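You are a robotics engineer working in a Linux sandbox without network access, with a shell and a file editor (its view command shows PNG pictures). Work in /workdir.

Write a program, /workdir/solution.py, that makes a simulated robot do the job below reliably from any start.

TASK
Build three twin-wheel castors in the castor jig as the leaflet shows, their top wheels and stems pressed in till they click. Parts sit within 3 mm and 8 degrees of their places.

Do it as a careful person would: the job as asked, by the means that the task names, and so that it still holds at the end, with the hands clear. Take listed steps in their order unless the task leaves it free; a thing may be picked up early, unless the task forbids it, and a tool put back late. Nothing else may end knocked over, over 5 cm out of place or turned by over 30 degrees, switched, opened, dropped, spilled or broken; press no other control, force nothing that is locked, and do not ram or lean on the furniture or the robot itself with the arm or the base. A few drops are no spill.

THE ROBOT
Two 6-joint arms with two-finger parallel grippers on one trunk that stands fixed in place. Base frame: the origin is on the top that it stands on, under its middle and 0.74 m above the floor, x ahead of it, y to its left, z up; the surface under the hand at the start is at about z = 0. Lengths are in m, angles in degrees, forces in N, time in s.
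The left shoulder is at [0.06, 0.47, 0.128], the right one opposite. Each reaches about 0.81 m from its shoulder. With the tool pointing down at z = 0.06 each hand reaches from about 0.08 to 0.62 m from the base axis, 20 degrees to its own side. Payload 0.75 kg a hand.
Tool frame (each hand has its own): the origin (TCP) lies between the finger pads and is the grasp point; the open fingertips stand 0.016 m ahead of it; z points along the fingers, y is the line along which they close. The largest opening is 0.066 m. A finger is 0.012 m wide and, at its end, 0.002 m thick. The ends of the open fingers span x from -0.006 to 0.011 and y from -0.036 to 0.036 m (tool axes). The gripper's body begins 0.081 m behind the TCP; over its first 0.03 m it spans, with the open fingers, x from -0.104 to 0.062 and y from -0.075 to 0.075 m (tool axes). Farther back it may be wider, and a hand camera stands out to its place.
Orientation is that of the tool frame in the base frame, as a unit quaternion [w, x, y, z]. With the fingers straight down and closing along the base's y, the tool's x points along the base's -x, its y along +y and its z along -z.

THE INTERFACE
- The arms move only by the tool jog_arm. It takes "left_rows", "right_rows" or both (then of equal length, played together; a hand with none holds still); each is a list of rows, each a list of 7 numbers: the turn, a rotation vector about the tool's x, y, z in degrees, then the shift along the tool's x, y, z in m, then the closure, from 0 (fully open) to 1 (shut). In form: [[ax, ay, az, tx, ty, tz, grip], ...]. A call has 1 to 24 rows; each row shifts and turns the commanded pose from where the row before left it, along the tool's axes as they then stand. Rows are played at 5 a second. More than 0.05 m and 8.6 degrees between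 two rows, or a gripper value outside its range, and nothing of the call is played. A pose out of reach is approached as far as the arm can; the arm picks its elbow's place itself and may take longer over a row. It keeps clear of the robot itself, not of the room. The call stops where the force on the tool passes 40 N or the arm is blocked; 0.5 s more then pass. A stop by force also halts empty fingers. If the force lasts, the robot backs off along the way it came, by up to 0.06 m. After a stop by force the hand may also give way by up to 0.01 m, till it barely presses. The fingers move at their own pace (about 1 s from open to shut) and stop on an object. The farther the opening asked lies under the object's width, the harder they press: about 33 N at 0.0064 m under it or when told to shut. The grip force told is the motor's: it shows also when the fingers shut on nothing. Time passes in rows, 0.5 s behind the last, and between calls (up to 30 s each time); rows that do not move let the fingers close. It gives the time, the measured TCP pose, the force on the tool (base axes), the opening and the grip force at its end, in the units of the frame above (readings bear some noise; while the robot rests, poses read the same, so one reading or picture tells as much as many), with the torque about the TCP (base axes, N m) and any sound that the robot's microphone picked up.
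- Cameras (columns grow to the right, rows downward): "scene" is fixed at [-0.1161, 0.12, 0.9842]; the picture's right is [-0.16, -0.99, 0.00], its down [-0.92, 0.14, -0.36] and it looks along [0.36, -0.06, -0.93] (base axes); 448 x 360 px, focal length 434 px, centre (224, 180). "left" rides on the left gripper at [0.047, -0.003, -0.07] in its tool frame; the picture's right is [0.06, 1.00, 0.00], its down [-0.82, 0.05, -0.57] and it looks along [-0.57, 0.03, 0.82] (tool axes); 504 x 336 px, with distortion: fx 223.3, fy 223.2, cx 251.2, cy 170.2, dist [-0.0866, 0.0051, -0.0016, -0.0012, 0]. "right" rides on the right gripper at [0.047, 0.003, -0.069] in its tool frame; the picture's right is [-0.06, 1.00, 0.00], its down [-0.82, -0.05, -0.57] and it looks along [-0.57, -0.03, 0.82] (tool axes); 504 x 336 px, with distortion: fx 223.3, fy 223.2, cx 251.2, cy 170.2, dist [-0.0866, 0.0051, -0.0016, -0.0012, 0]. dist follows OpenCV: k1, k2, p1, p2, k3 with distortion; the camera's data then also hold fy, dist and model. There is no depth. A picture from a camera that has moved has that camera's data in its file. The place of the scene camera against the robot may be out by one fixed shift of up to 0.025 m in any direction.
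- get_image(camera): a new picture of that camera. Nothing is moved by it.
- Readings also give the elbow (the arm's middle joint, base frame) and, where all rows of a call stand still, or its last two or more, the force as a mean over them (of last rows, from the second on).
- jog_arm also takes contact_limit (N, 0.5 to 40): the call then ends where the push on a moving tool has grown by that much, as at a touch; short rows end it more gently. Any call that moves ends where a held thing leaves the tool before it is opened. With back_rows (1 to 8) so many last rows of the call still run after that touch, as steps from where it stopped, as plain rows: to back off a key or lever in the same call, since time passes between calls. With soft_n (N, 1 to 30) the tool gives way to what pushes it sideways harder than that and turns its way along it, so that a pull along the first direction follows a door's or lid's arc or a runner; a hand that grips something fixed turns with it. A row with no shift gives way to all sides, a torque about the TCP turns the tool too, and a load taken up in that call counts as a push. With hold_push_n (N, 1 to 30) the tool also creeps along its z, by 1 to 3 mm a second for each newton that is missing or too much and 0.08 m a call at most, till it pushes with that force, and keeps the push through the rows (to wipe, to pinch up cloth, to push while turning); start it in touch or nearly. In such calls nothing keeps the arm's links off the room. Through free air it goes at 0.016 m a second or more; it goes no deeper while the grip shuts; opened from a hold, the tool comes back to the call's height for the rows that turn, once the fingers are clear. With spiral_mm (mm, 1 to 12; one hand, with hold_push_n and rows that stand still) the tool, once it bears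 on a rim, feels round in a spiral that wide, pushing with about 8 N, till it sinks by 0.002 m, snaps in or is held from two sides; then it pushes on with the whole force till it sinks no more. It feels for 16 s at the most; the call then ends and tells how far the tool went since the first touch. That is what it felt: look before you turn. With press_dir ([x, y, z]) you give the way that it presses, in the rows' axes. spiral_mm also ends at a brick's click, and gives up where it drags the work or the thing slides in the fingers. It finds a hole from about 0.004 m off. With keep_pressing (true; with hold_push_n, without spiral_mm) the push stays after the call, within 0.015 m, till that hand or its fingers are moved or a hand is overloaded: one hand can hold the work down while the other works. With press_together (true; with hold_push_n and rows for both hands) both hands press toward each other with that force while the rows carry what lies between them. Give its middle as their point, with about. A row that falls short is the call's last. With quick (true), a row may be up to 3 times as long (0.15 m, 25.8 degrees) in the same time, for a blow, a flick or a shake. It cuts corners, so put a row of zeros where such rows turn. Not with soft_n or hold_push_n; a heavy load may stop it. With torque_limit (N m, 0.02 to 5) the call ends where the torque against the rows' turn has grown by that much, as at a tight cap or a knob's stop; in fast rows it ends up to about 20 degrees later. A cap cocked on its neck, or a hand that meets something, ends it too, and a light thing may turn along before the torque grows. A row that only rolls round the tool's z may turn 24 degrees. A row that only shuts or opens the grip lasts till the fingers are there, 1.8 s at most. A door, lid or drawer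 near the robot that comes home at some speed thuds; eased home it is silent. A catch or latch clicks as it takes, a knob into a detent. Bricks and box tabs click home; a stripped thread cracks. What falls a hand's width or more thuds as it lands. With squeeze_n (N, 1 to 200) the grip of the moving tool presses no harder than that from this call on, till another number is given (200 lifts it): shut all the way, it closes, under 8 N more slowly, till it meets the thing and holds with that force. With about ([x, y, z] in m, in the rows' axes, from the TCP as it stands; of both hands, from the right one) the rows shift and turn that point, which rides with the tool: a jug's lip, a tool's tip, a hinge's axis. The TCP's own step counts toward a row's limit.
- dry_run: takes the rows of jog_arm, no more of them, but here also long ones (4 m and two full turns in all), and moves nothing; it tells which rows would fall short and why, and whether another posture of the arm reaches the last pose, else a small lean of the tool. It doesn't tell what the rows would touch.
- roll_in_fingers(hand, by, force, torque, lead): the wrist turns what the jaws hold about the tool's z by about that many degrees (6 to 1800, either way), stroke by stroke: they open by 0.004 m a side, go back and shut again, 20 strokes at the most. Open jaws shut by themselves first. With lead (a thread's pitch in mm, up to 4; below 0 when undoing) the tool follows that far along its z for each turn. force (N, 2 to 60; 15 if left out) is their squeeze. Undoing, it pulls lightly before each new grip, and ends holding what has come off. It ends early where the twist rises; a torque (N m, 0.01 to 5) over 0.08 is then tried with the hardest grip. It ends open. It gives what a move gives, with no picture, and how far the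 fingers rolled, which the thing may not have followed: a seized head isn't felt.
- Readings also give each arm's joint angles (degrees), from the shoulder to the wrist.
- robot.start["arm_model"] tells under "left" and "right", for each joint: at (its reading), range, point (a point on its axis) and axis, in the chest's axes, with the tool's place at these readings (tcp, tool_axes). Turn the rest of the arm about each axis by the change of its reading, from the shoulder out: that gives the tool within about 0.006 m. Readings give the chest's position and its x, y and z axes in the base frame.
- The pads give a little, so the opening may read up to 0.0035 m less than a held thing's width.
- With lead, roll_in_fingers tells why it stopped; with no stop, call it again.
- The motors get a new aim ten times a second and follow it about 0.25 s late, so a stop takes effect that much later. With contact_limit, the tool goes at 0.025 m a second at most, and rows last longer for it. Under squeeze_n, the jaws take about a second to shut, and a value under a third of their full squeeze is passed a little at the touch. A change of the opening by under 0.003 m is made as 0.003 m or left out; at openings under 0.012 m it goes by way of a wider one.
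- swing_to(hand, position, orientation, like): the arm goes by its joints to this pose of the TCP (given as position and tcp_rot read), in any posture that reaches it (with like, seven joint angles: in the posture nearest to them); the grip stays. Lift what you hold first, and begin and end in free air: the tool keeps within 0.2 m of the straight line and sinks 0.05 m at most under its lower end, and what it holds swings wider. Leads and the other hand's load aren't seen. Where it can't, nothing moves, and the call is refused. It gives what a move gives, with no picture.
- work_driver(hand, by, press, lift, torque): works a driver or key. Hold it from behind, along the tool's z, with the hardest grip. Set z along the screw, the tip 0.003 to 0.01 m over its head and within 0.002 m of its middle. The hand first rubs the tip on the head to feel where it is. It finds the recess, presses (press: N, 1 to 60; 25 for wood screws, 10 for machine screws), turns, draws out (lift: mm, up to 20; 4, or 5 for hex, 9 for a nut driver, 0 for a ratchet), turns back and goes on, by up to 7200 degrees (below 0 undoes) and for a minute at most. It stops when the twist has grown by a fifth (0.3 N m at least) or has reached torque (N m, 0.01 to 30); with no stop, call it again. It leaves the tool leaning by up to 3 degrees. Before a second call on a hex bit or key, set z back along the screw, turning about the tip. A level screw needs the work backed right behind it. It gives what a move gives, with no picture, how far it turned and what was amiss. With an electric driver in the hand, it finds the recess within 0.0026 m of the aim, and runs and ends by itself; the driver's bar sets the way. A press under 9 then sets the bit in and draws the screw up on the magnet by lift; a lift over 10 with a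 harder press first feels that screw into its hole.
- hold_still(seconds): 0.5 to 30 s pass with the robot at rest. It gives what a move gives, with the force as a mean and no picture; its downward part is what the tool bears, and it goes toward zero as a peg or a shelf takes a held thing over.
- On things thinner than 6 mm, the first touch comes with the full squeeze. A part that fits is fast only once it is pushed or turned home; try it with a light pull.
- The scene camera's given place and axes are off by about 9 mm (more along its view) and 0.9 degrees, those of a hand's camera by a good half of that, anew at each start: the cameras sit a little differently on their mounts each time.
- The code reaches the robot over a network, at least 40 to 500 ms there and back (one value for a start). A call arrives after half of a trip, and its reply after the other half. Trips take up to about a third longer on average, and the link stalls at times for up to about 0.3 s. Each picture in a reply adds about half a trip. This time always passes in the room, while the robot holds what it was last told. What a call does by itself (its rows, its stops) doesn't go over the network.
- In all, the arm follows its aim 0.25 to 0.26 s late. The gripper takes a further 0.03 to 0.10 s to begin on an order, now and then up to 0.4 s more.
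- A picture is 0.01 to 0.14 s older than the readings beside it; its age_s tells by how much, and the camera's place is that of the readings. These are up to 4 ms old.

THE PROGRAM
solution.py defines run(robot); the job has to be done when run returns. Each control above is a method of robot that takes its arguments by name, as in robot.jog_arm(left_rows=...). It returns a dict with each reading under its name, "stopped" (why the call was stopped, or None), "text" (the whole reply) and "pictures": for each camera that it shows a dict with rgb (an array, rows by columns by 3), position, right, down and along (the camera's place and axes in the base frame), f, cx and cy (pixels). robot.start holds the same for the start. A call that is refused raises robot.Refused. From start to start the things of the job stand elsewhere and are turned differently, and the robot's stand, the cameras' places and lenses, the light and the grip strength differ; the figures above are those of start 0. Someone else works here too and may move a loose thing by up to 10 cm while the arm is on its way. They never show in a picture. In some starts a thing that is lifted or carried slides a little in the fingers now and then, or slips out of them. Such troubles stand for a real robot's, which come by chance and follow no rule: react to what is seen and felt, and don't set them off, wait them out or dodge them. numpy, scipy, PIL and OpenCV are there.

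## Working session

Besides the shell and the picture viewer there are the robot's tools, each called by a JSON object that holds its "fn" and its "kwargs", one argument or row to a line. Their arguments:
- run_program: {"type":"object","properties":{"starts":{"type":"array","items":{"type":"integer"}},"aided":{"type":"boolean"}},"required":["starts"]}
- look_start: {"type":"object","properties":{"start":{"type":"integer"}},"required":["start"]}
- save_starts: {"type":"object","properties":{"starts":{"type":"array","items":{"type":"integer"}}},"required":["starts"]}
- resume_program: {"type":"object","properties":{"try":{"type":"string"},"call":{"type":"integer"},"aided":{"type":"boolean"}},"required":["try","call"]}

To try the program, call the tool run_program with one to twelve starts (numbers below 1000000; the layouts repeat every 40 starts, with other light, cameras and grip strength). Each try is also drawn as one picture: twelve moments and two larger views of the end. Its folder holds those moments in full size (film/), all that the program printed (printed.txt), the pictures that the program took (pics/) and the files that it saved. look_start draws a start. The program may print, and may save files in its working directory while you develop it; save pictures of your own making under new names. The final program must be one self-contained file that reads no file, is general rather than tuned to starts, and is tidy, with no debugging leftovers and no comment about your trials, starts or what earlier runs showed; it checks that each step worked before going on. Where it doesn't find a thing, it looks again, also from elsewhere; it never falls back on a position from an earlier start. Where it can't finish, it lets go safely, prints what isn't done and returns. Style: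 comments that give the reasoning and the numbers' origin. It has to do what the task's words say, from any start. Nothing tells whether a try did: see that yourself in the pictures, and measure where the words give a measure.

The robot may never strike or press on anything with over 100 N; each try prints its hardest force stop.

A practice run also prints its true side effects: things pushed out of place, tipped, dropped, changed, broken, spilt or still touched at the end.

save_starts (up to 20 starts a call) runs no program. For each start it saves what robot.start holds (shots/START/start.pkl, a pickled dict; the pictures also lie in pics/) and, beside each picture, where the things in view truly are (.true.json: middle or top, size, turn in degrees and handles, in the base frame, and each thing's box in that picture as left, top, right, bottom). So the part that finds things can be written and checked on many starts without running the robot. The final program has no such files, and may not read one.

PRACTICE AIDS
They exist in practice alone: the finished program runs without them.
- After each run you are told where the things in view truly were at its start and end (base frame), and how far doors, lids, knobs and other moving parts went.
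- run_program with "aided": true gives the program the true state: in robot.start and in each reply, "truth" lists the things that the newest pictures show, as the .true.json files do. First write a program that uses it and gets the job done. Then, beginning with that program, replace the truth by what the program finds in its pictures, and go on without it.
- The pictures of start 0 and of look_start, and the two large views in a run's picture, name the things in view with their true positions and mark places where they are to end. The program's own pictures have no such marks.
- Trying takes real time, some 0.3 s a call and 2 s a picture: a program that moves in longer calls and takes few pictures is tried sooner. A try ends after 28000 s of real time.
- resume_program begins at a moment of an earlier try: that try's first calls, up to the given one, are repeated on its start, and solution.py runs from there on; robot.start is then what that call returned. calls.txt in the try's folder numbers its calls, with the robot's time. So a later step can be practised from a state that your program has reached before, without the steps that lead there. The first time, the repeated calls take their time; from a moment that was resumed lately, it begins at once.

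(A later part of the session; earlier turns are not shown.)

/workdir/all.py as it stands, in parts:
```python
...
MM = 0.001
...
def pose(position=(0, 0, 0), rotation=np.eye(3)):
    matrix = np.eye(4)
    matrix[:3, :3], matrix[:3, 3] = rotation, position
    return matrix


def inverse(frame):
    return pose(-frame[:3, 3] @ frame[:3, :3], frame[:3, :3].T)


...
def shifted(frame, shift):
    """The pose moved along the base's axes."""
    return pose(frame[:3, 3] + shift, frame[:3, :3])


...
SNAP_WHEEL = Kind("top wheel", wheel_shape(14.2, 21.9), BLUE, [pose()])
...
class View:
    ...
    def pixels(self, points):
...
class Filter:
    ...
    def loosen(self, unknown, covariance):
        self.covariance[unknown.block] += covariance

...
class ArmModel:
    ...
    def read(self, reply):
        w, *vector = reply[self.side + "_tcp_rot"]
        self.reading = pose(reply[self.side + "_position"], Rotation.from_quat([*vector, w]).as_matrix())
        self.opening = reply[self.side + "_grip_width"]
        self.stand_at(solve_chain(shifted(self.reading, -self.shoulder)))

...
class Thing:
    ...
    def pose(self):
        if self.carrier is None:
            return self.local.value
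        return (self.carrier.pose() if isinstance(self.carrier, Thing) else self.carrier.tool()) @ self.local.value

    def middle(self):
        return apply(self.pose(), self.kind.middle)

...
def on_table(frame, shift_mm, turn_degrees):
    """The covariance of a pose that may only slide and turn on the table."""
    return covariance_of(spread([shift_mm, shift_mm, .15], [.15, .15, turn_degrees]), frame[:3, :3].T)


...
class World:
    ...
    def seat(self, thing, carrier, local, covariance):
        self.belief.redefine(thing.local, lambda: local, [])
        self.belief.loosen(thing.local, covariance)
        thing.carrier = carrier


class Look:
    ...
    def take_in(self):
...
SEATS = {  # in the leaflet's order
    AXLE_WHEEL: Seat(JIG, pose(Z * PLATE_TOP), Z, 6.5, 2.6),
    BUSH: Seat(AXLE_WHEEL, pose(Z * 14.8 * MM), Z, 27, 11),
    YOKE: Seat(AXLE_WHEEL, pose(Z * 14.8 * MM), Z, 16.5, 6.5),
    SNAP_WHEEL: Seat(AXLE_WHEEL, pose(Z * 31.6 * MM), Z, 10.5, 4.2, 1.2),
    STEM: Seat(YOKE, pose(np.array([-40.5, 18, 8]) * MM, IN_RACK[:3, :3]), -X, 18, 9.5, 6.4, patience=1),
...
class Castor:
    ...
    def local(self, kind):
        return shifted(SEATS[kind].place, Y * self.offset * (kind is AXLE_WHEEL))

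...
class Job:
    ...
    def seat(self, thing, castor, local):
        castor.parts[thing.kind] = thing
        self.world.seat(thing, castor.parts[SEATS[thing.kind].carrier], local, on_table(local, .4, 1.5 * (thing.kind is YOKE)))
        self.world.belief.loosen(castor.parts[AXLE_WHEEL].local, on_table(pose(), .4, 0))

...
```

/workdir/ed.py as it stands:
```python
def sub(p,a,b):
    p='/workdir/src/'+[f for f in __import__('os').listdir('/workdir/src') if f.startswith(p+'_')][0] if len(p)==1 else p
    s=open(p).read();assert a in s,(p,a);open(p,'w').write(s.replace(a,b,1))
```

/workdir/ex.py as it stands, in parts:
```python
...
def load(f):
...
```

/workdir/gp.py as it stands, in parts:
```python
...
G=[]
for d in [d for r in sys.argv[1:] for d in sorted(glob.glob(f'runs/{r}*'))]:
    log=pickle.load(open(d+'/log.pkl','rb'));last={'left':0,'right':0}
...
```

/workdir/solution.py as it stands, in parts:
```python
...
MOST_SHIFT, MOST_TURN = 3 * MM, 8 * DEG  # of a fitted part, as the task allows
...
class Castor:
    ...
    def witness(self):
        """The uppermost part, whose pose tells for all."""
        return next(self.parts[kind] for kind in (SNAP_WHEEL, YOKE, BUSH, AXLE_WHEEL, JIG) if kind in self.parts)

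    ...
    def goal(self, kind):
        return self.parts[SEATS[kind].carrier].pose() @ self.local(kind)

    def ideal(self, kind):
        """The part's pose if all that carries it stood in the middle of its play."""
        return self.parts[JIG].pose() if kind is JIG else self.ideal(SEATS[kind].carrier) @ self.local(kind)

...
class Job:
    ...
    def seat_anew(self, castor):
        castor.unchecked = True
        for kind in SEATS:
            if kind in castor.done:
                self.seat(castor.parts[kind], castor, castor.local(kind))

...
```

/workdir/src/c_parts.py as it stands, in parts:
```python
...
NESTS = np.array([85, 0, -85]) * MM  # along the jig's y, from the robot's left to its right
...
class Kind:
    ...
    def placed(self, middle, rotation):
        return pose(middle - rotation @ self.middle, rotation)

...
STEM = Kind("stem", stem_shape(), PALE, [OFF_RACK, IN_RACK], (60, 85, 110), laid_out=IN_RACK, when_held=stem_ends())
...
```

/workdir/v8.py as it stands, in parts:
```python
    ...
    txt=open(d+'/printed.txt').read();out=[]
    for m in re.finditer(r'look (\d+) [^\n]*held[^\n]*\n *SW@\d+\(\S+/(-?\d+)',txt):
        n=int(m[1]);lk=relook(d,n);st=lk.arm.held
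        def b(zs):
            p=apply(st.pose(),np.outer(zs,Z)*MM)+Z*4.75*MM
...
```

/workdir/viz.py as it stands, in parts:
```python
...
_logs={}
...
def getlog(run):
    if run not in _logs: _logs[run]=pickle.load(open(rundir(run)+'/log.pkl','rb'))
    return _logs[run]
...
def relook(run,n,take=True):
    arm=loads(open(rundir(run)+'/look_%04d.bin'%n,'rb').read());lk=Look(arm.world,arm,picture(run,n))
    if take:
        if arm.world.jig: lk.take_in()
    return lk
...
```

```bash
cd /workdir && cat viz.py devtail.py; ls runs/039_start79 | head -20; ls runs/039_start79 | wc -l; grep -v '^$' runs/039_start79/printed.txt | tail -25 | cut -c1-220; ls -d runs/03[3-9]*; sed -n '/def look/,/return look/p' src/h_arm.py
```

```text
from lib import *
def draw(look,sc=2,rot=True):
    v=look.view;im=cv2.resize(np.clip(v.rgb,0,255).astype(np.uint8),None,fx=sc,fy=sc,interpolation=cv2.INTER_CUBIC)
    items=[(t.kind,look.placed(t),t) for t in look.world.things]
    for k,P,t in items:
        f=Fit.__new__(Fit);f.doubtful_below=-1;f.view=v;f.shape=k.shape;f.placed=P;f.blockers=look.blockers(k,P,t) if t else []
        for u in f.edges(True)[0]: cv2.circle(im,tuple(((u+.5)*sc*16-8).astype(int)),14,(0,255,0) if t in look.measured else (255,255,0) if t is None else(255,0,0),-1,cv2.LINE_AA,4)
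    for c in cv2.findContours(look.behind_fingers.astype(np.uint8),1,1)[0]: cv2.polylines(im,[(c*sc).astype(np.int32)],True,(255,0,255))
    return np.rot90(im,2).copy() if rot else im
def show(world):
    for t in world.things:
        P=t.pose();ax=P[:3,2] if t.kind is STEM else P[:3,0]
        print(' ',t.kind.name,(P[:3,3]/MM).round(1),round(heading(ax)/DEG,1),(np.sqrt(np.diag(world.belief.covariance)[t.local.rows])/spread(1,1)).round(2),round(t.evidence))
def showarm(a):
    print(a.side,'off',a.offsets.value/DEG,'sag',a.sag.value[1:5]/DEG,'links',(a.links.value-LINKS)/MM,'\n base',change_between(pose(a.shoulder),a.base.value)/spread(1,1),'hand',change_between(pose(),a.hand.value)/spread(1,1),'mount',a.mount.value[:3,3]/MM)
def crop(look,kind,P,t=None,size=400,margin=1.25,dots=True,mat=False):
    v=look.view;c=apply(P,kind.middle);u=v.pixels(c);r=margin*kind.radius/c[2]*223;sc=size/2/r
    M=np.array([[sc,0,size/2-u[0]*sc],[0,sc,size/2-u[1]*sc]])
    src=np.array([[0,0,255],[255,200,0],[0,0,0],[255,255,255],[0,0,0],[150,100,50]],np.uint8)[v.materials] if mat else np.clip(v.rgb,0,255).astype(np.uint8)
    im=cv2.warpAffine(src,M,(size,size),flags=cv2.INTER_CUBIC)
    if dots:
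        f=Fit.__new__(Fit);f.doubtful_below=-1;f.view=v;f.shape=kind.shape;f.placed=P;f.blockers=look.blockers(kind,P,t)
        px,n,k,_,_=f.edges(True)
        if len(px):
            o,s=v.find_edges(px,n,k,2)
            for p,oo,ss,kk in zip(px,o,s,k): cv2.circle(im,tuple(((p@M[:,:2].T+M[:,2])*16).astype(int)),14 if kk==EITHER else 24,(0,255,0) if abs(oo)<1 and ss>3 else (255,0,0),-1,cv2.LINE_AA,4)
    return np.rot90(im,2).copy()
import lib,io,zlib,os
def loads(b):
    class U(pickle.Unpickler):
        def persistent_load(s,k):
            if k=='Rec': return type('Rec',(),{'__setstate__':lambda s,d:None})
            return getattr(lib,k[:-6]).shape if k.endswith('.shape') else getattr(lib,k)
    return U(io.BytesIO(zlib.decompress(b))).load()
_logs={}
def rundir(run): return run if '/' in run else sorted(glob.glob(f'/workdir/runs/{run}*'))[0]
def getlog(run):
    if run not in _logs: _logs[run]=pickle.load(open(rundir(run)+'/log.pkl','rb'))
    return _logs[run]
def picture(run,n):
    p=dict(list(getlog(run)[n][2]['pictures'].values())[0]);p['rgb']=cv2.imdecode(p['rgb'],1);return p
def looks(run): return [n for n,e in enumerate(getlog(run)) if e[0]=='get_image']
def relook(run,n,take=True):
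    arm=loads(open(rundir(run)+'/look_%04d.bin'%n,'rb').read());lk=Look(arm.world,arm,picture(run,n))
    if take:
        if arm.world.jig: lk.take_in()
    return lk
def label(im,t): cv2.putText(im,str(t),(4,18),0,.6,(255,255,0),2);return im
def near(run,n,dots=True,box=(130,10,380,200),sc=2):
    lk=relook(run,n);x0,y0,x1,y1=box
    im=draw(lk,sc,False) if dots else cv2.resize(np.clip(lk.view.rgb,0,255).astype(np.uint8),None,fx=sc,fy=sc,interpolation=cv2.INTER_CUBIC)
    return label(np.rot90(im[y0*sc:y1*sc,x0*sc:x1*sc],2).copy(),n)
def raw(run,n,box=(150,10,350,170),sc=2.5):
    x0,y0,x1,y1=box;im=np.clip(View(picture(run,n)).rgb*1.2,0,255).astype(np.uint8)[y0:y1,x0:x1]
    return label(np.rot90(cv2.resize(im,None,fx=sc,fy=sc,interpolation=cv2.INTER_CUBIC),2).copy(),n)
if __name__=='__main__':
    run=sys.argv[1];ims=[]
    for a in sys.argv[2:]:
        ims.append(raw(run,int(a[1:])) if a[0]=='c' else label(draw(relook(run,int(a[1:])),1),a) if a[0]=='f' else label(np.rot90(picture(run,int(a[1:]))['rgb'],2).copy(),a) if a[0]=='r' else near(run,abs(int(a)),a[0]!='-'))
    mont(ims,min(3,len(ims)),'/workdir/v/a.png')


import pickle,time,copy
np.set_printoptions(precision=2,suppress=True,linewidth=170)
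class Rec:
    def __init__(s,robot): s.r=robot;s.start=robot.start;s.Refused=robot.Refused;s.log=[('start',{},{k:v for k,v in robot.start.items() if k!='pictures'})]
    def __getattr__(s,name):
        if name.startswith('__'): raise AttributeError(name)
        def f(**k):
            r=getattr(s.r,name)(**k);q=dict(r)
            if q.get('pictures'): q['pictures']={c:{**p,'rgb':cv2.imencode('.png',p['rgb'])[1]} for c,p in q['pictures'].items()}
            s.log.append((name,k,q));return r
        return f
    def __getstate__(s): return {}
    def __setstate__(s,d): pass
def run(robot):
    rec=Rec(robot)
    try: main(rec)
    except Exception:
        import traceback;print(traceback.format_exc(),'\n'*3000)
    finally: pickle.dump(rec.log,open('log.pkl','wb'))
import io,zlib
def _glob(): 
    g={k:v for k,v in globals().items() if isinstance(v,Kind) or (isinstance(v,type) and v.__module__==Kind.__module__)}
    for k,v in list(g.items()):
        if isinstance(v,Kind): g[k+'.shape']=v.shape
    return g
def dumps(o):
    ids={id(v):k for k,v in _glob().items()};f=io.BytesIO()
    class P(pickle.Pickler):
        def persistent_id(s,x): return ids.get(id(x))
    P(f).dump(o);return zlib.compress(f.getvalue(),1)
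def loads(b):
    g=_glob()
    class U(pickle.Unpickler):
        def persistent_load(s,k): return g[k]
    return U(io.BytesIO(zlib.decompress(b))).load()
def checkpoint(job,name):
    n=len(job.arms[0].robot.log)-1;open('ck_%s.bin'%name,'wb').write(dumps(job));print('CHECKPOINT',name,'call',n+getattr(job,'base',0))
def restore(robot,path,call=0):
    job=loads(open(path,'rb').read());job.base=call
    for a in job.arms: a.robot=robot
    return job
_look=Arm.look
def look(self,*a,**k):
    n=len(self.robot.log);open('look_%04d.bin'%n,'wb').write(dumps(self));lk=_look(self,*a,**k);lk.n=n;return lk
Arm.look=look
def mm(T1,T2): return change_between(T1,T2)/spread(1,1)

_st=Arm.steer
def steer(self,target,tol,point,push=np.zeros(3)):
    r=_st(self,target,tol,point,push)
    if VERBOSE: print('    steer',len(self.robot.log)-1,(-self.error(target,point)/spread(1,1)).round(1),''.join(str(i) for i in range(6) if r[i]!=0),'push',round(np.linalg.norm(push)),self.reply[self.side+'_wrist_force'],'z %.1f x %.1f'%(apply(self.tool(),point)[2]/MM,apply(self.tool(),point)[0]/MM),self.reply.get('heard',''))
    return r
Arm.steer=steer;VERBOSE=True
_look2=Arm.look
def look2(self,*a,**k):
    L=self.held.local.value.copy() if self.held else None
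    lk=_look2(self,*a,**k)
    print('  look',lk.n,self.side,' '.join(t.kind.name[:2]+('*' if t.carrier else '') for t in lk.measured),('held %s %.1f'%((np.r_[(self.held.local.value-L)[:3,3],turn_vector(self.held.local.value[:3,:3]@L[:3,:3].T)]/spread(1,1)).round(1),self.opening/MM)) if self.held else '')
    return lk
Arm.look=look2
_ch=Planner.choose
def choose(self,kind,castors):
    t0=time.process_time();p=_ch(self,kind,castors);print('== plan',kind.name,p[0].pose()[:2,3]/MM,p[1].name,p[2].side,GRASPS[kind].index(p[3]) if p[3] in GRASPS[kind] else '?','%.1fs'%(time.process_time()-t0),'call',len(p[2].robot.log));return p
Planner.choose=choose

_sl=Insertion.slide
def slide(self,*a):
    _sl(self,*a)
    if self.gap()>SEATS[self.thing.kind].sure: print('miss%.0f'%(self.gap()/MM))
Insertion.slide=slide

_ex=Job.examine
def examine(self,thing):
    n=len(self.arms[0].robot.log);seated=not thing.loose;res=_ex(self,thing);log=self.arms[0].robot.log
    if seated and not thing.loose and thing in self.world.things: print('chk%d'%sum(e[0]=='get_image' for e in log[n:]));return res
    key={'axle wheel':'axle','top wheel':'snap'}.get(thing.kind.name,thing.kind.name)
    ts=[t for e in log[n:] for t in e[2].get('truth',[]) if key in t['name']];s=''
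    if ts:
        t=min(ts,key=lambda t:np.linalg.norm(t['centre']-thing.middle()));s='/%d,z%d,e%.0f'%(t['tilt'],t['centre'][2]/MM,np.linalg.norm(t['centre']-thing.middle())/MM)
    print('EX@%d(%s%s)'%(n,('%.0f'%(np.arccos(np.clip(thing.pose()[2,2],-1,1))/DEG)+'a'*thing.askew) if thing in self.world.things else 'none',s));return res
Job.examine=examine
_fp=free_pose
def free_pose(thing,looks):
    if looks: open('ex_%04d.bin'%looks[0].n,'wb').write(dumps((thing,[(l.world,l.arm,l.joints,l.n) for l in looks])))
    return _fp(thing,looks)
_sd=Job.set_down
def set_down(self,arm): print('T@%d'%len(arm.robot.log));_sd(self,arm)
Job.set_down=set_down

_sw=Look.swing_of
def swing_of(self,yoke):
    a=_sw(self,yoke);f=self.fit(yoke)[0]
    ts=[t for t in self.arm.robot.log[self.n][2].get('truth',[]) if 'yoke' in t['name']]
    t=min(ts,key=lambda t:np.linalg.norm(t['centre']-yoke.middle())) if ts else dict(yaw=0,tilt=0)
    print('    '*bool(abs(a)<.05 and abs(t['yaw']+90)<4)+'SW@%d(%.0f/%d,%d m%d s%.2f l%d)'%(self.n,a/DEG,t['yaw']+90,t['tilt'],yoke in self.measured,f.support,f.length));return a
Look.swing_of=swing_of
_str=Job.straighten
def straighten(self,castor,kind,lift): print('STR-'+kind.name[:4]);_str(self,castor,kind,lift)
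Job.straighten=straighten

_sn=Look.shows_nose
def shows_nose(self,stem):
    a=_sn(self,stem)
    ts=[t for t in self.arm.robot.log[self.n][2].get('truth',[]) if 'yoke' in t['name']]
    t=min(ts,key=lambda t:np.linalg.norm(t['centre']-stem.middle())) if ts else dict(yaw=0,tilt=0)
    print('    '*bool(not a and abs(t['yaw']+90)<7)+'NOSE@%d(%d/%d)'%(self.n,a,t['yaw']+90));return a
Look.shows_nose=shows_nose
calls.txt
ck_107.bin
ck_117.bin
ck_130.bin
ck_140.bin
ck_158.bin
ck_168.bin
ck_21.bin
ck_220.bin
ck_231.bin
ck_238.bin
ck_249.bin
ck_262.bin
ck_273.bin
ck_286.bin
ck_298.bin
ck_31.bin
ck_314.bin
ck_323.bin
ck_338.bin
262
    steer 752 [-0.9  1.7  0.4  0.  -0.1  0.3] 012345 push 8 [-6.3, 7.1, 6.6] z 35.0 x 285.1 
    steer 753 [-0.9  1.8  0.4  0.  -0.1  0.2] 012345 push 10 [-13.1, 1.7, 5.5] z 35.0 x 285.2 
    steer 754 [-0.7  1.8  0.4  0.  -0.1 -0.1] 012345 push 12 [-13.6, 2.9, 7.5] z 35.0 x 285.5 
    steer 755 [-0.7  1.8  0.4  0.  -0.2 -0.1] 012345 push 14 [-13.8, 4.9, 8.7] z 35.0 x 285.8 
    steer 756 [-0.3  1.9  0.2  0.  -0.2  0. ] 012345 push 17 [-21.5, -1.5, 7.9] z 34.8 x 286.5 
    steer 757 [ 0.1  2.  -0.1  0.1 -0.3 -0.1] 012345 push 19 [-24.9, -0.4, 6.2] z 34.5 x 287.7 
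    steer 758 [-0.8  2.3 -0.1  0.3 -0.3  0.2] 012345 push 21 [-25.6, 2.5, 9.1] z 34.5 x 287.9 
    steer 759 [ 0.5  2.8  0.5  0.3 -0.5 -0.3] 012345 push 23 [-26.1, 3.3, 10.4] z 35.1 x 289.4 snap
    steer 760 [-0.6  2.   0.6  0.1 -0.2  0. ] 012345 push 5 [-3.8, 8.3, -1.4] z 35.2 x 288.7 
    steer 762 [-1.5 -0.2  0.1 -0.4  0.4  0.2] 34 push 0 [-4.4, -5.0, -2.1] z 35.2 x 286.5 
  look 766 right ji le to* st* yo* 
DONE stem real 1859 cpu 362 sim 1359
CHECKPOINT 766 call 766
  look 768 right ji le to* yo* yo* st* 
chk1
    SW@768(-0/0,91 m1 s0.98 l80)
CHECKPOINT 768 call 768
  look 770 right ji le to* yo* yo* to* st* yo* to* 
chk1
    SW@770(2/1,91 m1 s0.87 l84)
CHECKPOINT 770 call 770
  look 772 right ji le yo* to* st* yo* to* 
chk1
    SW@772(0/0,91 m1 s0.92 l80)
CHECKPOINT end call 772
runs/033_start41
runs/033_start42
runs/033_start43
runs/033_start45
runs/033_start46
runs/033_start60
runs/034_start46
runs/034_start49
runs/034_start50
runs/034_start51
runs/034_start52
runs/034_start53
runs/035_start1000
runs/035_start1001
runs/035_start1002
runs/035_start1003
runs/035_start1004
runs/035_start1005
runs/035_start1006
runs/035_start1007
runs/035_start1008
runs/035_start1009
runs/035_start1010
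runs/035_start1011
runs/036_start1004
runs/036_start1011
runs/036_start1044
runs/036_start1051
runs/036_start1084
runs/036_start1124
runs/037_start55
runs/037_start56
runs/037_start57
runs/037_start61
runs/037_start62
runs/037_start63
runs/038_start64
runs/038_start65
runs/038_start66
runs/038_start67
runs/038_start68
runs/038_start69
runs/039_start100
runs/039_start111
runs/039_start112
runs/039_start70
runs/039_start75
runs/039_start76
runs/039_start77
runs/039_start79
runs/039_start92
runs/039_start93
runs/039_start94
runs/039_start99
    def look(self, learn=True):
        look = Look(self.world, self, self.robot.get_image(camera=self.side)["pictures"][self.side])
        if learn and self.world.jig:
            look.take_in()
        return look
```

```bash
cd /workdir && cat > sk0.py <<'E'
from viz import *
from viz import _logs
import re
rows=[]
for d in [d for r in sys.argv[2:] for d in sorted(glob.glob(f'runs/{r}*'))]:
    if not os.path.exists(d+'/log.pkl'): continue
    txt=open(d+'/printed.txt').read();log=getlog(d)
    if not log[0][2].get('truth'): continue
    st=[t['centre'] for t in log[0][2]['truth'] if 'stem' in t['name']];jy=round((max(s[1] for s in st)+.215)/.05)*.05
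    for m in re.finditer(r'look (\d+) [^\n]*\n(chk1|DONE stem)',txt):
        n=int(m[1]);out=[]
        try:
          for variant in 'ABC':
            look=relook(d,n,False);w=look.world
            ss=[t for t in w.things if t.kind.name=='stem' and isinstance(t.carrier,Thing) and abs(t.local.value[0,3]+.0405)<.0015]
            if not ss: break
            dist=lambda t:np.linalg.norm(look.view.pixels(look.placed(t.carrier)[:3,3])-[251,190])
            s=min(ss,key=dist)
            if dist(s)>75: break
            y=s.carrier;a=y.carrier
            if variant=='B': w.belief.loosen(y.local,on_table(pose(),.4,2))
            if variant=='C':
                off=min(NESTS,key=lambda o:abs(o*MM-a.local.value[1,3])) if abs(NESTS[0])>1 else min(NESTS,key=lambda o:abs(o-a.local.value[1,3]))/MM
                for t in w.things:
                    if t is a or t.carrier in (a,y):
                        L=shifted(SEATS[t.kind].place,Y*off*MM*(t is a));w.seat(t,t.carrier,L,on_table(L,.8 if t is a else .1 if t is s else .4,2.5*(t is y)))
            look.take_in()
            p=(inverse(w.jig.pose())@y.pose()@SEATS[STEM].place)[1,3]/MM-18
            q=(inverse(w.jig.pose())@s.pose()@pose(STEM.middle))[1,3]/MM-18
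            nest=round(p/85)*85;out+=[p-nest,q-nest]
        except Exception as e: print(d,n,repr(e));continue
        if len(out)<6: continue
        T=log[n][2]['truth']
        ts=[t for t in T if 'stem' in t['name'] and np.linalg.norm(t['centre']-s.middle())<.03]
        ty=[t for t in T if 'yoke' in t['name'] and np.linalg.norm(t['centre']-y.middle())<.03]
        if not ts or not ty: continue
        rows.append([m[2]=='chk1',(ts[0]['centre'][1]-jy)/MM-nest-18,ty[0]['yaw']+90]+out)
        if abs(rows[-1][1])>1.3: print(d,n,np.round(rows[-1],1),flush=True)
    _logs.clear()
pickle.dump(rows,open(sys.argv[1],'wb'))
E
(timeout 560 python sk0.py sk_a.pkl 039 > sk_a.txt 2>&1 &) ; sleep 3; timeout 550 python sk0.py sk_b.pkl 036 037 038 > sk_b.txt 2>&1; sleep 5; cat sk_a.txt sk_b.txt | tail -50; grep -n "^NESTS" src/*.py; grep -n "^STEM" -A8 src/c_parts.py | head -30
```

```text
runs/039_start111 418 [ 0.  -2.   2.   2.3  2.2  3.5  3.5 -0.6 -0.6]
runs/039_start111 420 [ 1.  -2.   2.  -1.7 -1.6 -1.8 -1.7 -1.8 -1.8]
runs/039_start79 615 [ 0.  -3.   3.  -2.  -2.  -2.  -2.  -2.2 -2.2]
runs/039_start79 617 [ 1.  -3.   3.  -2.  -2.  -2.1 -2.1 -1.8 -1.8]
runs/036_start1004 416 [ 0.   2.  -1.   1.7  1.7  1.6  1.6  1.8  1.8]
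runs/036_start1004 418 [ 1.   2.  -1.   1.6  1.6  1.5  1.5  1.7  1.7]
runs/037_start61 551 [ 0.  -2.   2.  -0.9 -0.9 -0.8 -0.8 -1.6 -1.6]
runs/037_start61 619 [ 1.  -2.   2.  -1.1 -1.1 -1.3 -1.3 -1.4 -1.4]
runs/038_start68 494 [ 0.  -2.   3.  -2.1 -2.1 -2.1 -2.1 -0.1 -0.1]
runs/038_start68 496 [ 1.  -2.   3.  -1.9 -1.9 -1.9 -1.9 -1.8 -1.8]
src/c_parts.py:7:NESTS = np.array([85, 0, -85]) * MM  # along the jig's y, from the robot's left to its right
185:STEM = Kind("stem", stem_shape(), PALE, [OFF_RACK, IN_RACK], (60, 85, 110), laid_out=IN_RACK, when_held=stem_ends())
186-JIG = Kind("jig", jig_shape())
187-CRADLE = Kind("cradle", cradle_shape())
188-LEAFLET = Kind("leaflet", leaflet_shape())
189-FULL_OPENING = .066
190-FINGERS = {side: fingers_shape([side]) for side in (-1, 1)}
191-OPEN_FINGERS = fingers_shape((-1, 1), FULL_OPENING / MM)
```

```bash
cd /workdir && python - <<'E'
import pickle,numpy as np
R=np.array(pickle.load(open('sk_a.pkl','rb'))+pickle.load(open('sk_b.pkl','rb')),float)
for name,S in (('check',R[R[:,0]==1]),('leave',R[R[:,0]==0])):
    t=S[:,1]
    print(name,len(S),np.unique(t.round(),return_counts=True))
    for i,v in enumerate(['A','A stem','B','B stem','C','C stem']):
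        m=S[:,3+i];print('  ',v,'slope %.2f bias %.2f rms %.2f max %.2f'%(*np.polyfit(t,m,1),np.sqrt(np.mean((m-t)**2)),abs(m-t).max()),[(k,round(m[t.round()==k].mean(),2)) for k in np.unique(t.round()).tolist()])
E
```

```text
check 98 (array([-3., -2., -1.,  0.,  1.,  2.]), array([ 1,  3, 17, 60, 16,  1]))
   A slope 0.85 bias 0.37 rms 0.58 max 1.69 [(-3.0, np.float64(-1.96)), (-2.0, np.float64(-1.56)), (-1.0, np.float64(-0.41)), (0.0, np.float64(0.35)), (1.0, np.float64(1.29)), (2.0, np.float64(1.63))]
   A stem slope 0.85 bias 0.37 rms 0.58 max 1.69 [(-3.0, np.float64(-1.96)), (-2.0, np.float64(-1.55)), (-1.0, np.float64(-0.41)), (0.0, np.float64(0.35)), (1.0, np.float64(1.29)), (2.0, np.float64(1.62))]
   B slope 0.83 bias 0.33 rms 0.48 max 1.07 [(-3.0, np.float64(-2.09)), (-2.0, np.float64(-1.65)), (-1.0, np.float64(-0.45)), (0.0, np.float64(0.34)), (1.0, np.float64(1.17)), (2.0, np.float64(1.49))]
   B stem slope 0.83 bias 0.33 rms 0.48 max 1.07 [(-3.0, np.float64(-2.09)), (-2.0, np.float64(-1.63)), (-1.0, np.float64(-0.45)), (0.0, np.float64(0.33)), (1.0, np.float64(1.17)), (2.0, np.float64(1.49))]
   C slope 0.80 bias 0.33 rms 0.47 max 1.16 [(-3.0, np.float64(-1.84)), (-2.0, np.float64(-1.65)), (-1.0, np.float64(-0.44)), (0.0, np.float64(0.34)), (1.0, np.float64(1.1)), (2.0, np.float64(1.69))]
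   C stem slope 0.80 bias 0.33 rms 0.47 max 1.16 [(-3.0, np.float64(-1.84)), (-2.0, np.float64(-1.65)), (-1.0, np.float64(-0.44)), (0.0, np.float64(0.34)), (1.0, np.float64(1.1)), (2.0, np.float64(1.67))]
leave 85 (array([-3., -2., -1., -0.,  1.,  2.]), array([ 1,  3, 14, 51, 15,  1]))
   A slope 0.74 bias 0.45 rms 0.97 max 4.31 [(-3.0, np.float64(-2.01)), (-2.0, np.float64(-0.26)), (-1.0, np.float64(-0.48)), (-0.0, np.float64(0.42)), (1.0, np.float64(1.32)), (2.0, np.float64(1.66))]
   A stem slope 0.75 bias 0.44 rms 0.97 max 4.19 [(-3.0, np.float64(-2.01)), (-2.0, np.float64(-0.29)), (-1.0, np.float64(-0.49)), (-0.0, np.float64(0.42)), (1.0, np.float64(1.32)), (2.0, np.float64(1.66))]
   B slope 0.61 bias 0.36 rms 0.77 max 5.54 [(-3.0, np.float64(-2.0)), (-2.0, np.float64(0.21)), (-1.0, np.float64(-0.46)), (-0.0, np.float64(0.33)), (1.0, np.float64(1.08)), (2.0, np.float64(1.63))]
   B stem slope 0.61 bias 0.36 rms 0.77 max 5.52 [(-3.0, np.float64(-2.0)), (-2.0, np.float64(0.2)), (-1.0, np.float64(-0.46)), (-0.0, np.float64(0.33)), (1.0, np.float64(1.07)), (2.0, np.float64(1.63))]
   C slope 0.73 bias 0.38 rms 0.54 max 1.86 [(-3.0, np.float64(-2.17)), (-2.0, np.float64(-0.77)), (-1.0, np.float64(-0.4)), (-0.0, np.float64(0.37)), (1.0, np.float64(1.14)), (2.0, np.float64(1.81))]
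   C stem slope 0.74 bias 0.38 rms 0.54 max 1.86 [(-3.0, np.float64(-2.17)), (-2.0, np.float64(-0.77)), (-1.0, np.float64(-0.4)), (-0.0, np.float64(0.37)), (1.0, np.float64(1.14)), (2.0, np.float64(1.81))]
```

```bash
cd /workdir && cp -r src src_bak8 && python - <<'E'
s=open('sk0.py').read()
s=s.replace("""            if variant=='B': w.belief.loosen(y.local,on_table(pose(),.4,2))
            if variant=='C':""","""            if variant in 'BC':""")
s=s.replace("""                for t in w.things:
                    if t is a or t.carrier in (a,y):
                        L=shifted(SEATS[t.kind].place,Y*off*MM*(t is a));w.seat(t,t.carrier,L,on_table(L,.8 if t is a else .1 if t is s else .4,2.5*(t is y)))
""","""                for k in [*SEATS,SNAP_WHEEL]:
                  for t in w.things:
                    if t.kind is k and (t is a or t.carrier in (a,y)):
                        L=shifted(SEATS[t.kind].place,Y*off*MM*(t is a));w.seat(t,t.carrier,L,on_table(L,.4,1.5*(t is y)));w.belief.loosen(a.local,on_table(pose(),.4,0))
                if variant=='C': w.belief.loosen(y.local,on_table(pose(),0,3))
""")
open('sk1.py','w').write(s)
E
(timeout 560 python sk1.py sk_a.pkl 039 > sk_a.txt 2>&1 &) ; sleep 3; timeout 550 python sk1.py sk_b.pkl 036 037 038 > sk_b.txt 2>&1; sleep 15; cat sk_a.txt sk_b.txt | tail -50; python - <<'E'
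import pickle,numpy as np
R=np.array(pickle.load(open('sk_a.pkl','rb'))+pickle.load(open('sk_b.pkl','rb')),float)
S=R[R[:,0]==1];t=S[:,1]
for i,v in enumerate(['now','','anew','','anew+3deg','']):
    if v: m=S[:,3+i];print(v,len(S),'slope %.2f bias %.2f rms %.2f max %.2f'%(*np.polyfit(t,m,1),np.sqrt(np.mean((m-t)**2)),abs(m-t).max()),{th:[(k,int((abs(m[t.round()==k])>th).sum())) for k in np.unique(t.round()).tolist()] for th in (1.2,1.5)})
E
```

```text
runs/039_start111 418 [ 0.  -2.   2.   2.3  2.2 -0.7 -0.7  2.7  2.7]
runs/039_start111 420 [ 1.  -2.   2.  -1.7 -1.6 -1.7 -1.7 -1.8 -1.8]
runs/039_start79 615 [ 0.  -3.   3.  -2.  -2.  -2.1 -2.1 -2.2 -2.2]
runs/039_start79 617 [ 1.  -3.   3.  -2.  -2.  -1.8 -1.8 -1.9 -1.9]
runs/036_start1004 416 [ 0.   2.  -1.   1.7  1.7  1.8  1.8  1.8  1.8]
runs/036_start1004 418 [ 1.   2.  -1.   1.6  1.6  1.8  1.7  1.7  1.7]
runs/037_start61 551 [ 0.  -2.   2.  -0.9 -0.9 -1.6 -1.5 -1.6 -1.6]
runs/037_start61 619 [ 1.  -2.   2.  -1.1 -1.1 -1.3 -1.3 -1.4 -1.4]
runs/038_start68 494 [ 0.  -2.   3.  -2.1 -2.1 -0.2 -0.2 -0.2 -0.2]
runs/038_start68 496 [ 1.  -2.   3.  -1.9 -1.9 -1.7 -1.7 -1.8 -1.8]
now 98 slope 0.85 bias 0.37 rms 0.58 max 1.69 {1.2: [(-3.0, 1), (-2.0, 2), (-1.0, 0), (0.0, 4), (1.0, 8), (2.0, 1)], 1.5: [(-3.0, 1), (-2.0, 2), (-1.0, 0), (0.0, 1), (1.0, 5), (2.0, 1)]}
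anew 98 slope 0.79 bias 0.32 rms 0.46 max 1.17 {1.2: [(-3.0, 1), (-2.0, 3), (-1.0, 0), (0.0, 0), (1.0, 4), (2.0, 1)], 1.5: [(-3.0, 1), (-2.0, 2), (-1.0, 0), (0.0, 0), (1.0, 1), (2.0, 1)]}
anew+3deg 98 slope 0.81 bias 0.34 rms 0.48 max 1.06 {1.2: [(-3.0, 1), (-2.0, 3), (-1.0, 0), (0.0, 0), (1.0, 5), (2.0, 1)], 1.5: [(-3.0, 1), (-2.0, 2), (-1.0, 0), (0.0, 0), (1.0, 1), (2.0, 1)]}
```

```bash
cd /workdir && python - <<'E'
from ed import sub
sub('j','''        """Whether the stem has used up half of what it may lie to one side. What three nudges haven't mended is left."""
        return STEM in self.done and self.squarings < 3 and abs(self.goal(STEM) - self.ideal(STEM))[1, 3] > MOST_SHIFT / 2
''','''        """Whether the stem lies to one side and wants a nudge. What three nudges haven't mended is left."""
        return STEM in self.done and self.squarings < 3 and abs(self.goal(STEM) - self.ideal(STEM))[1, 3] > MOST_SKEW
''')
sub('j','''MOST_STEPS, MOST_REPEATS =''','''MOST_SKEW = .4 * MOST_SHIFT  # the rest is a margin for the measurement, which may fall a millimetre short
MOST_STEPS, MOST_REPEATS =''')
sub('j','''        thing, castor.unchecked = castor.witness(), False
''','''        if STEM in castor.done:  # pressing moves a castor in the jig's play, so older measurements must not count
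            self.seat_anew(castor)
        thing, castor.unchecked = castor.witness(), False
''')
E
cat src/*.py > solution.py && python -m py_compile solution.py && diff final_040.py solution.py
```

```text
1590a1591
> MOST_SKEW = .4 * MOST_SHIFT  # the rest is a margin for the measurement, which may fall a millimetre short
1610,1611c1611,1612
<         """Whether the stem has used up half of what it may lie to one side. What three nudges haven't mended is left."""
<         return STEM in self.done and self.squarings < 3 and abs(self.goal(STEM) - self.ideal(STEM))[1, 3] > MOST_SHIFT / 2
---
>         """Whether the stem lies to one side and wants a nudge. What three nudges haven't mended is left."""
>         return STEM in self.done and self.squarings < 3 and abs(self.goal(STEM) - self.ideal(STEM))[1, 3] > MOST_SKEW
1879a1881,1882
>         if STEM in castor.done:  # pressing moves a castor in the jig's play, so older measurements must not count
>             self.seat_anew(castor)
```

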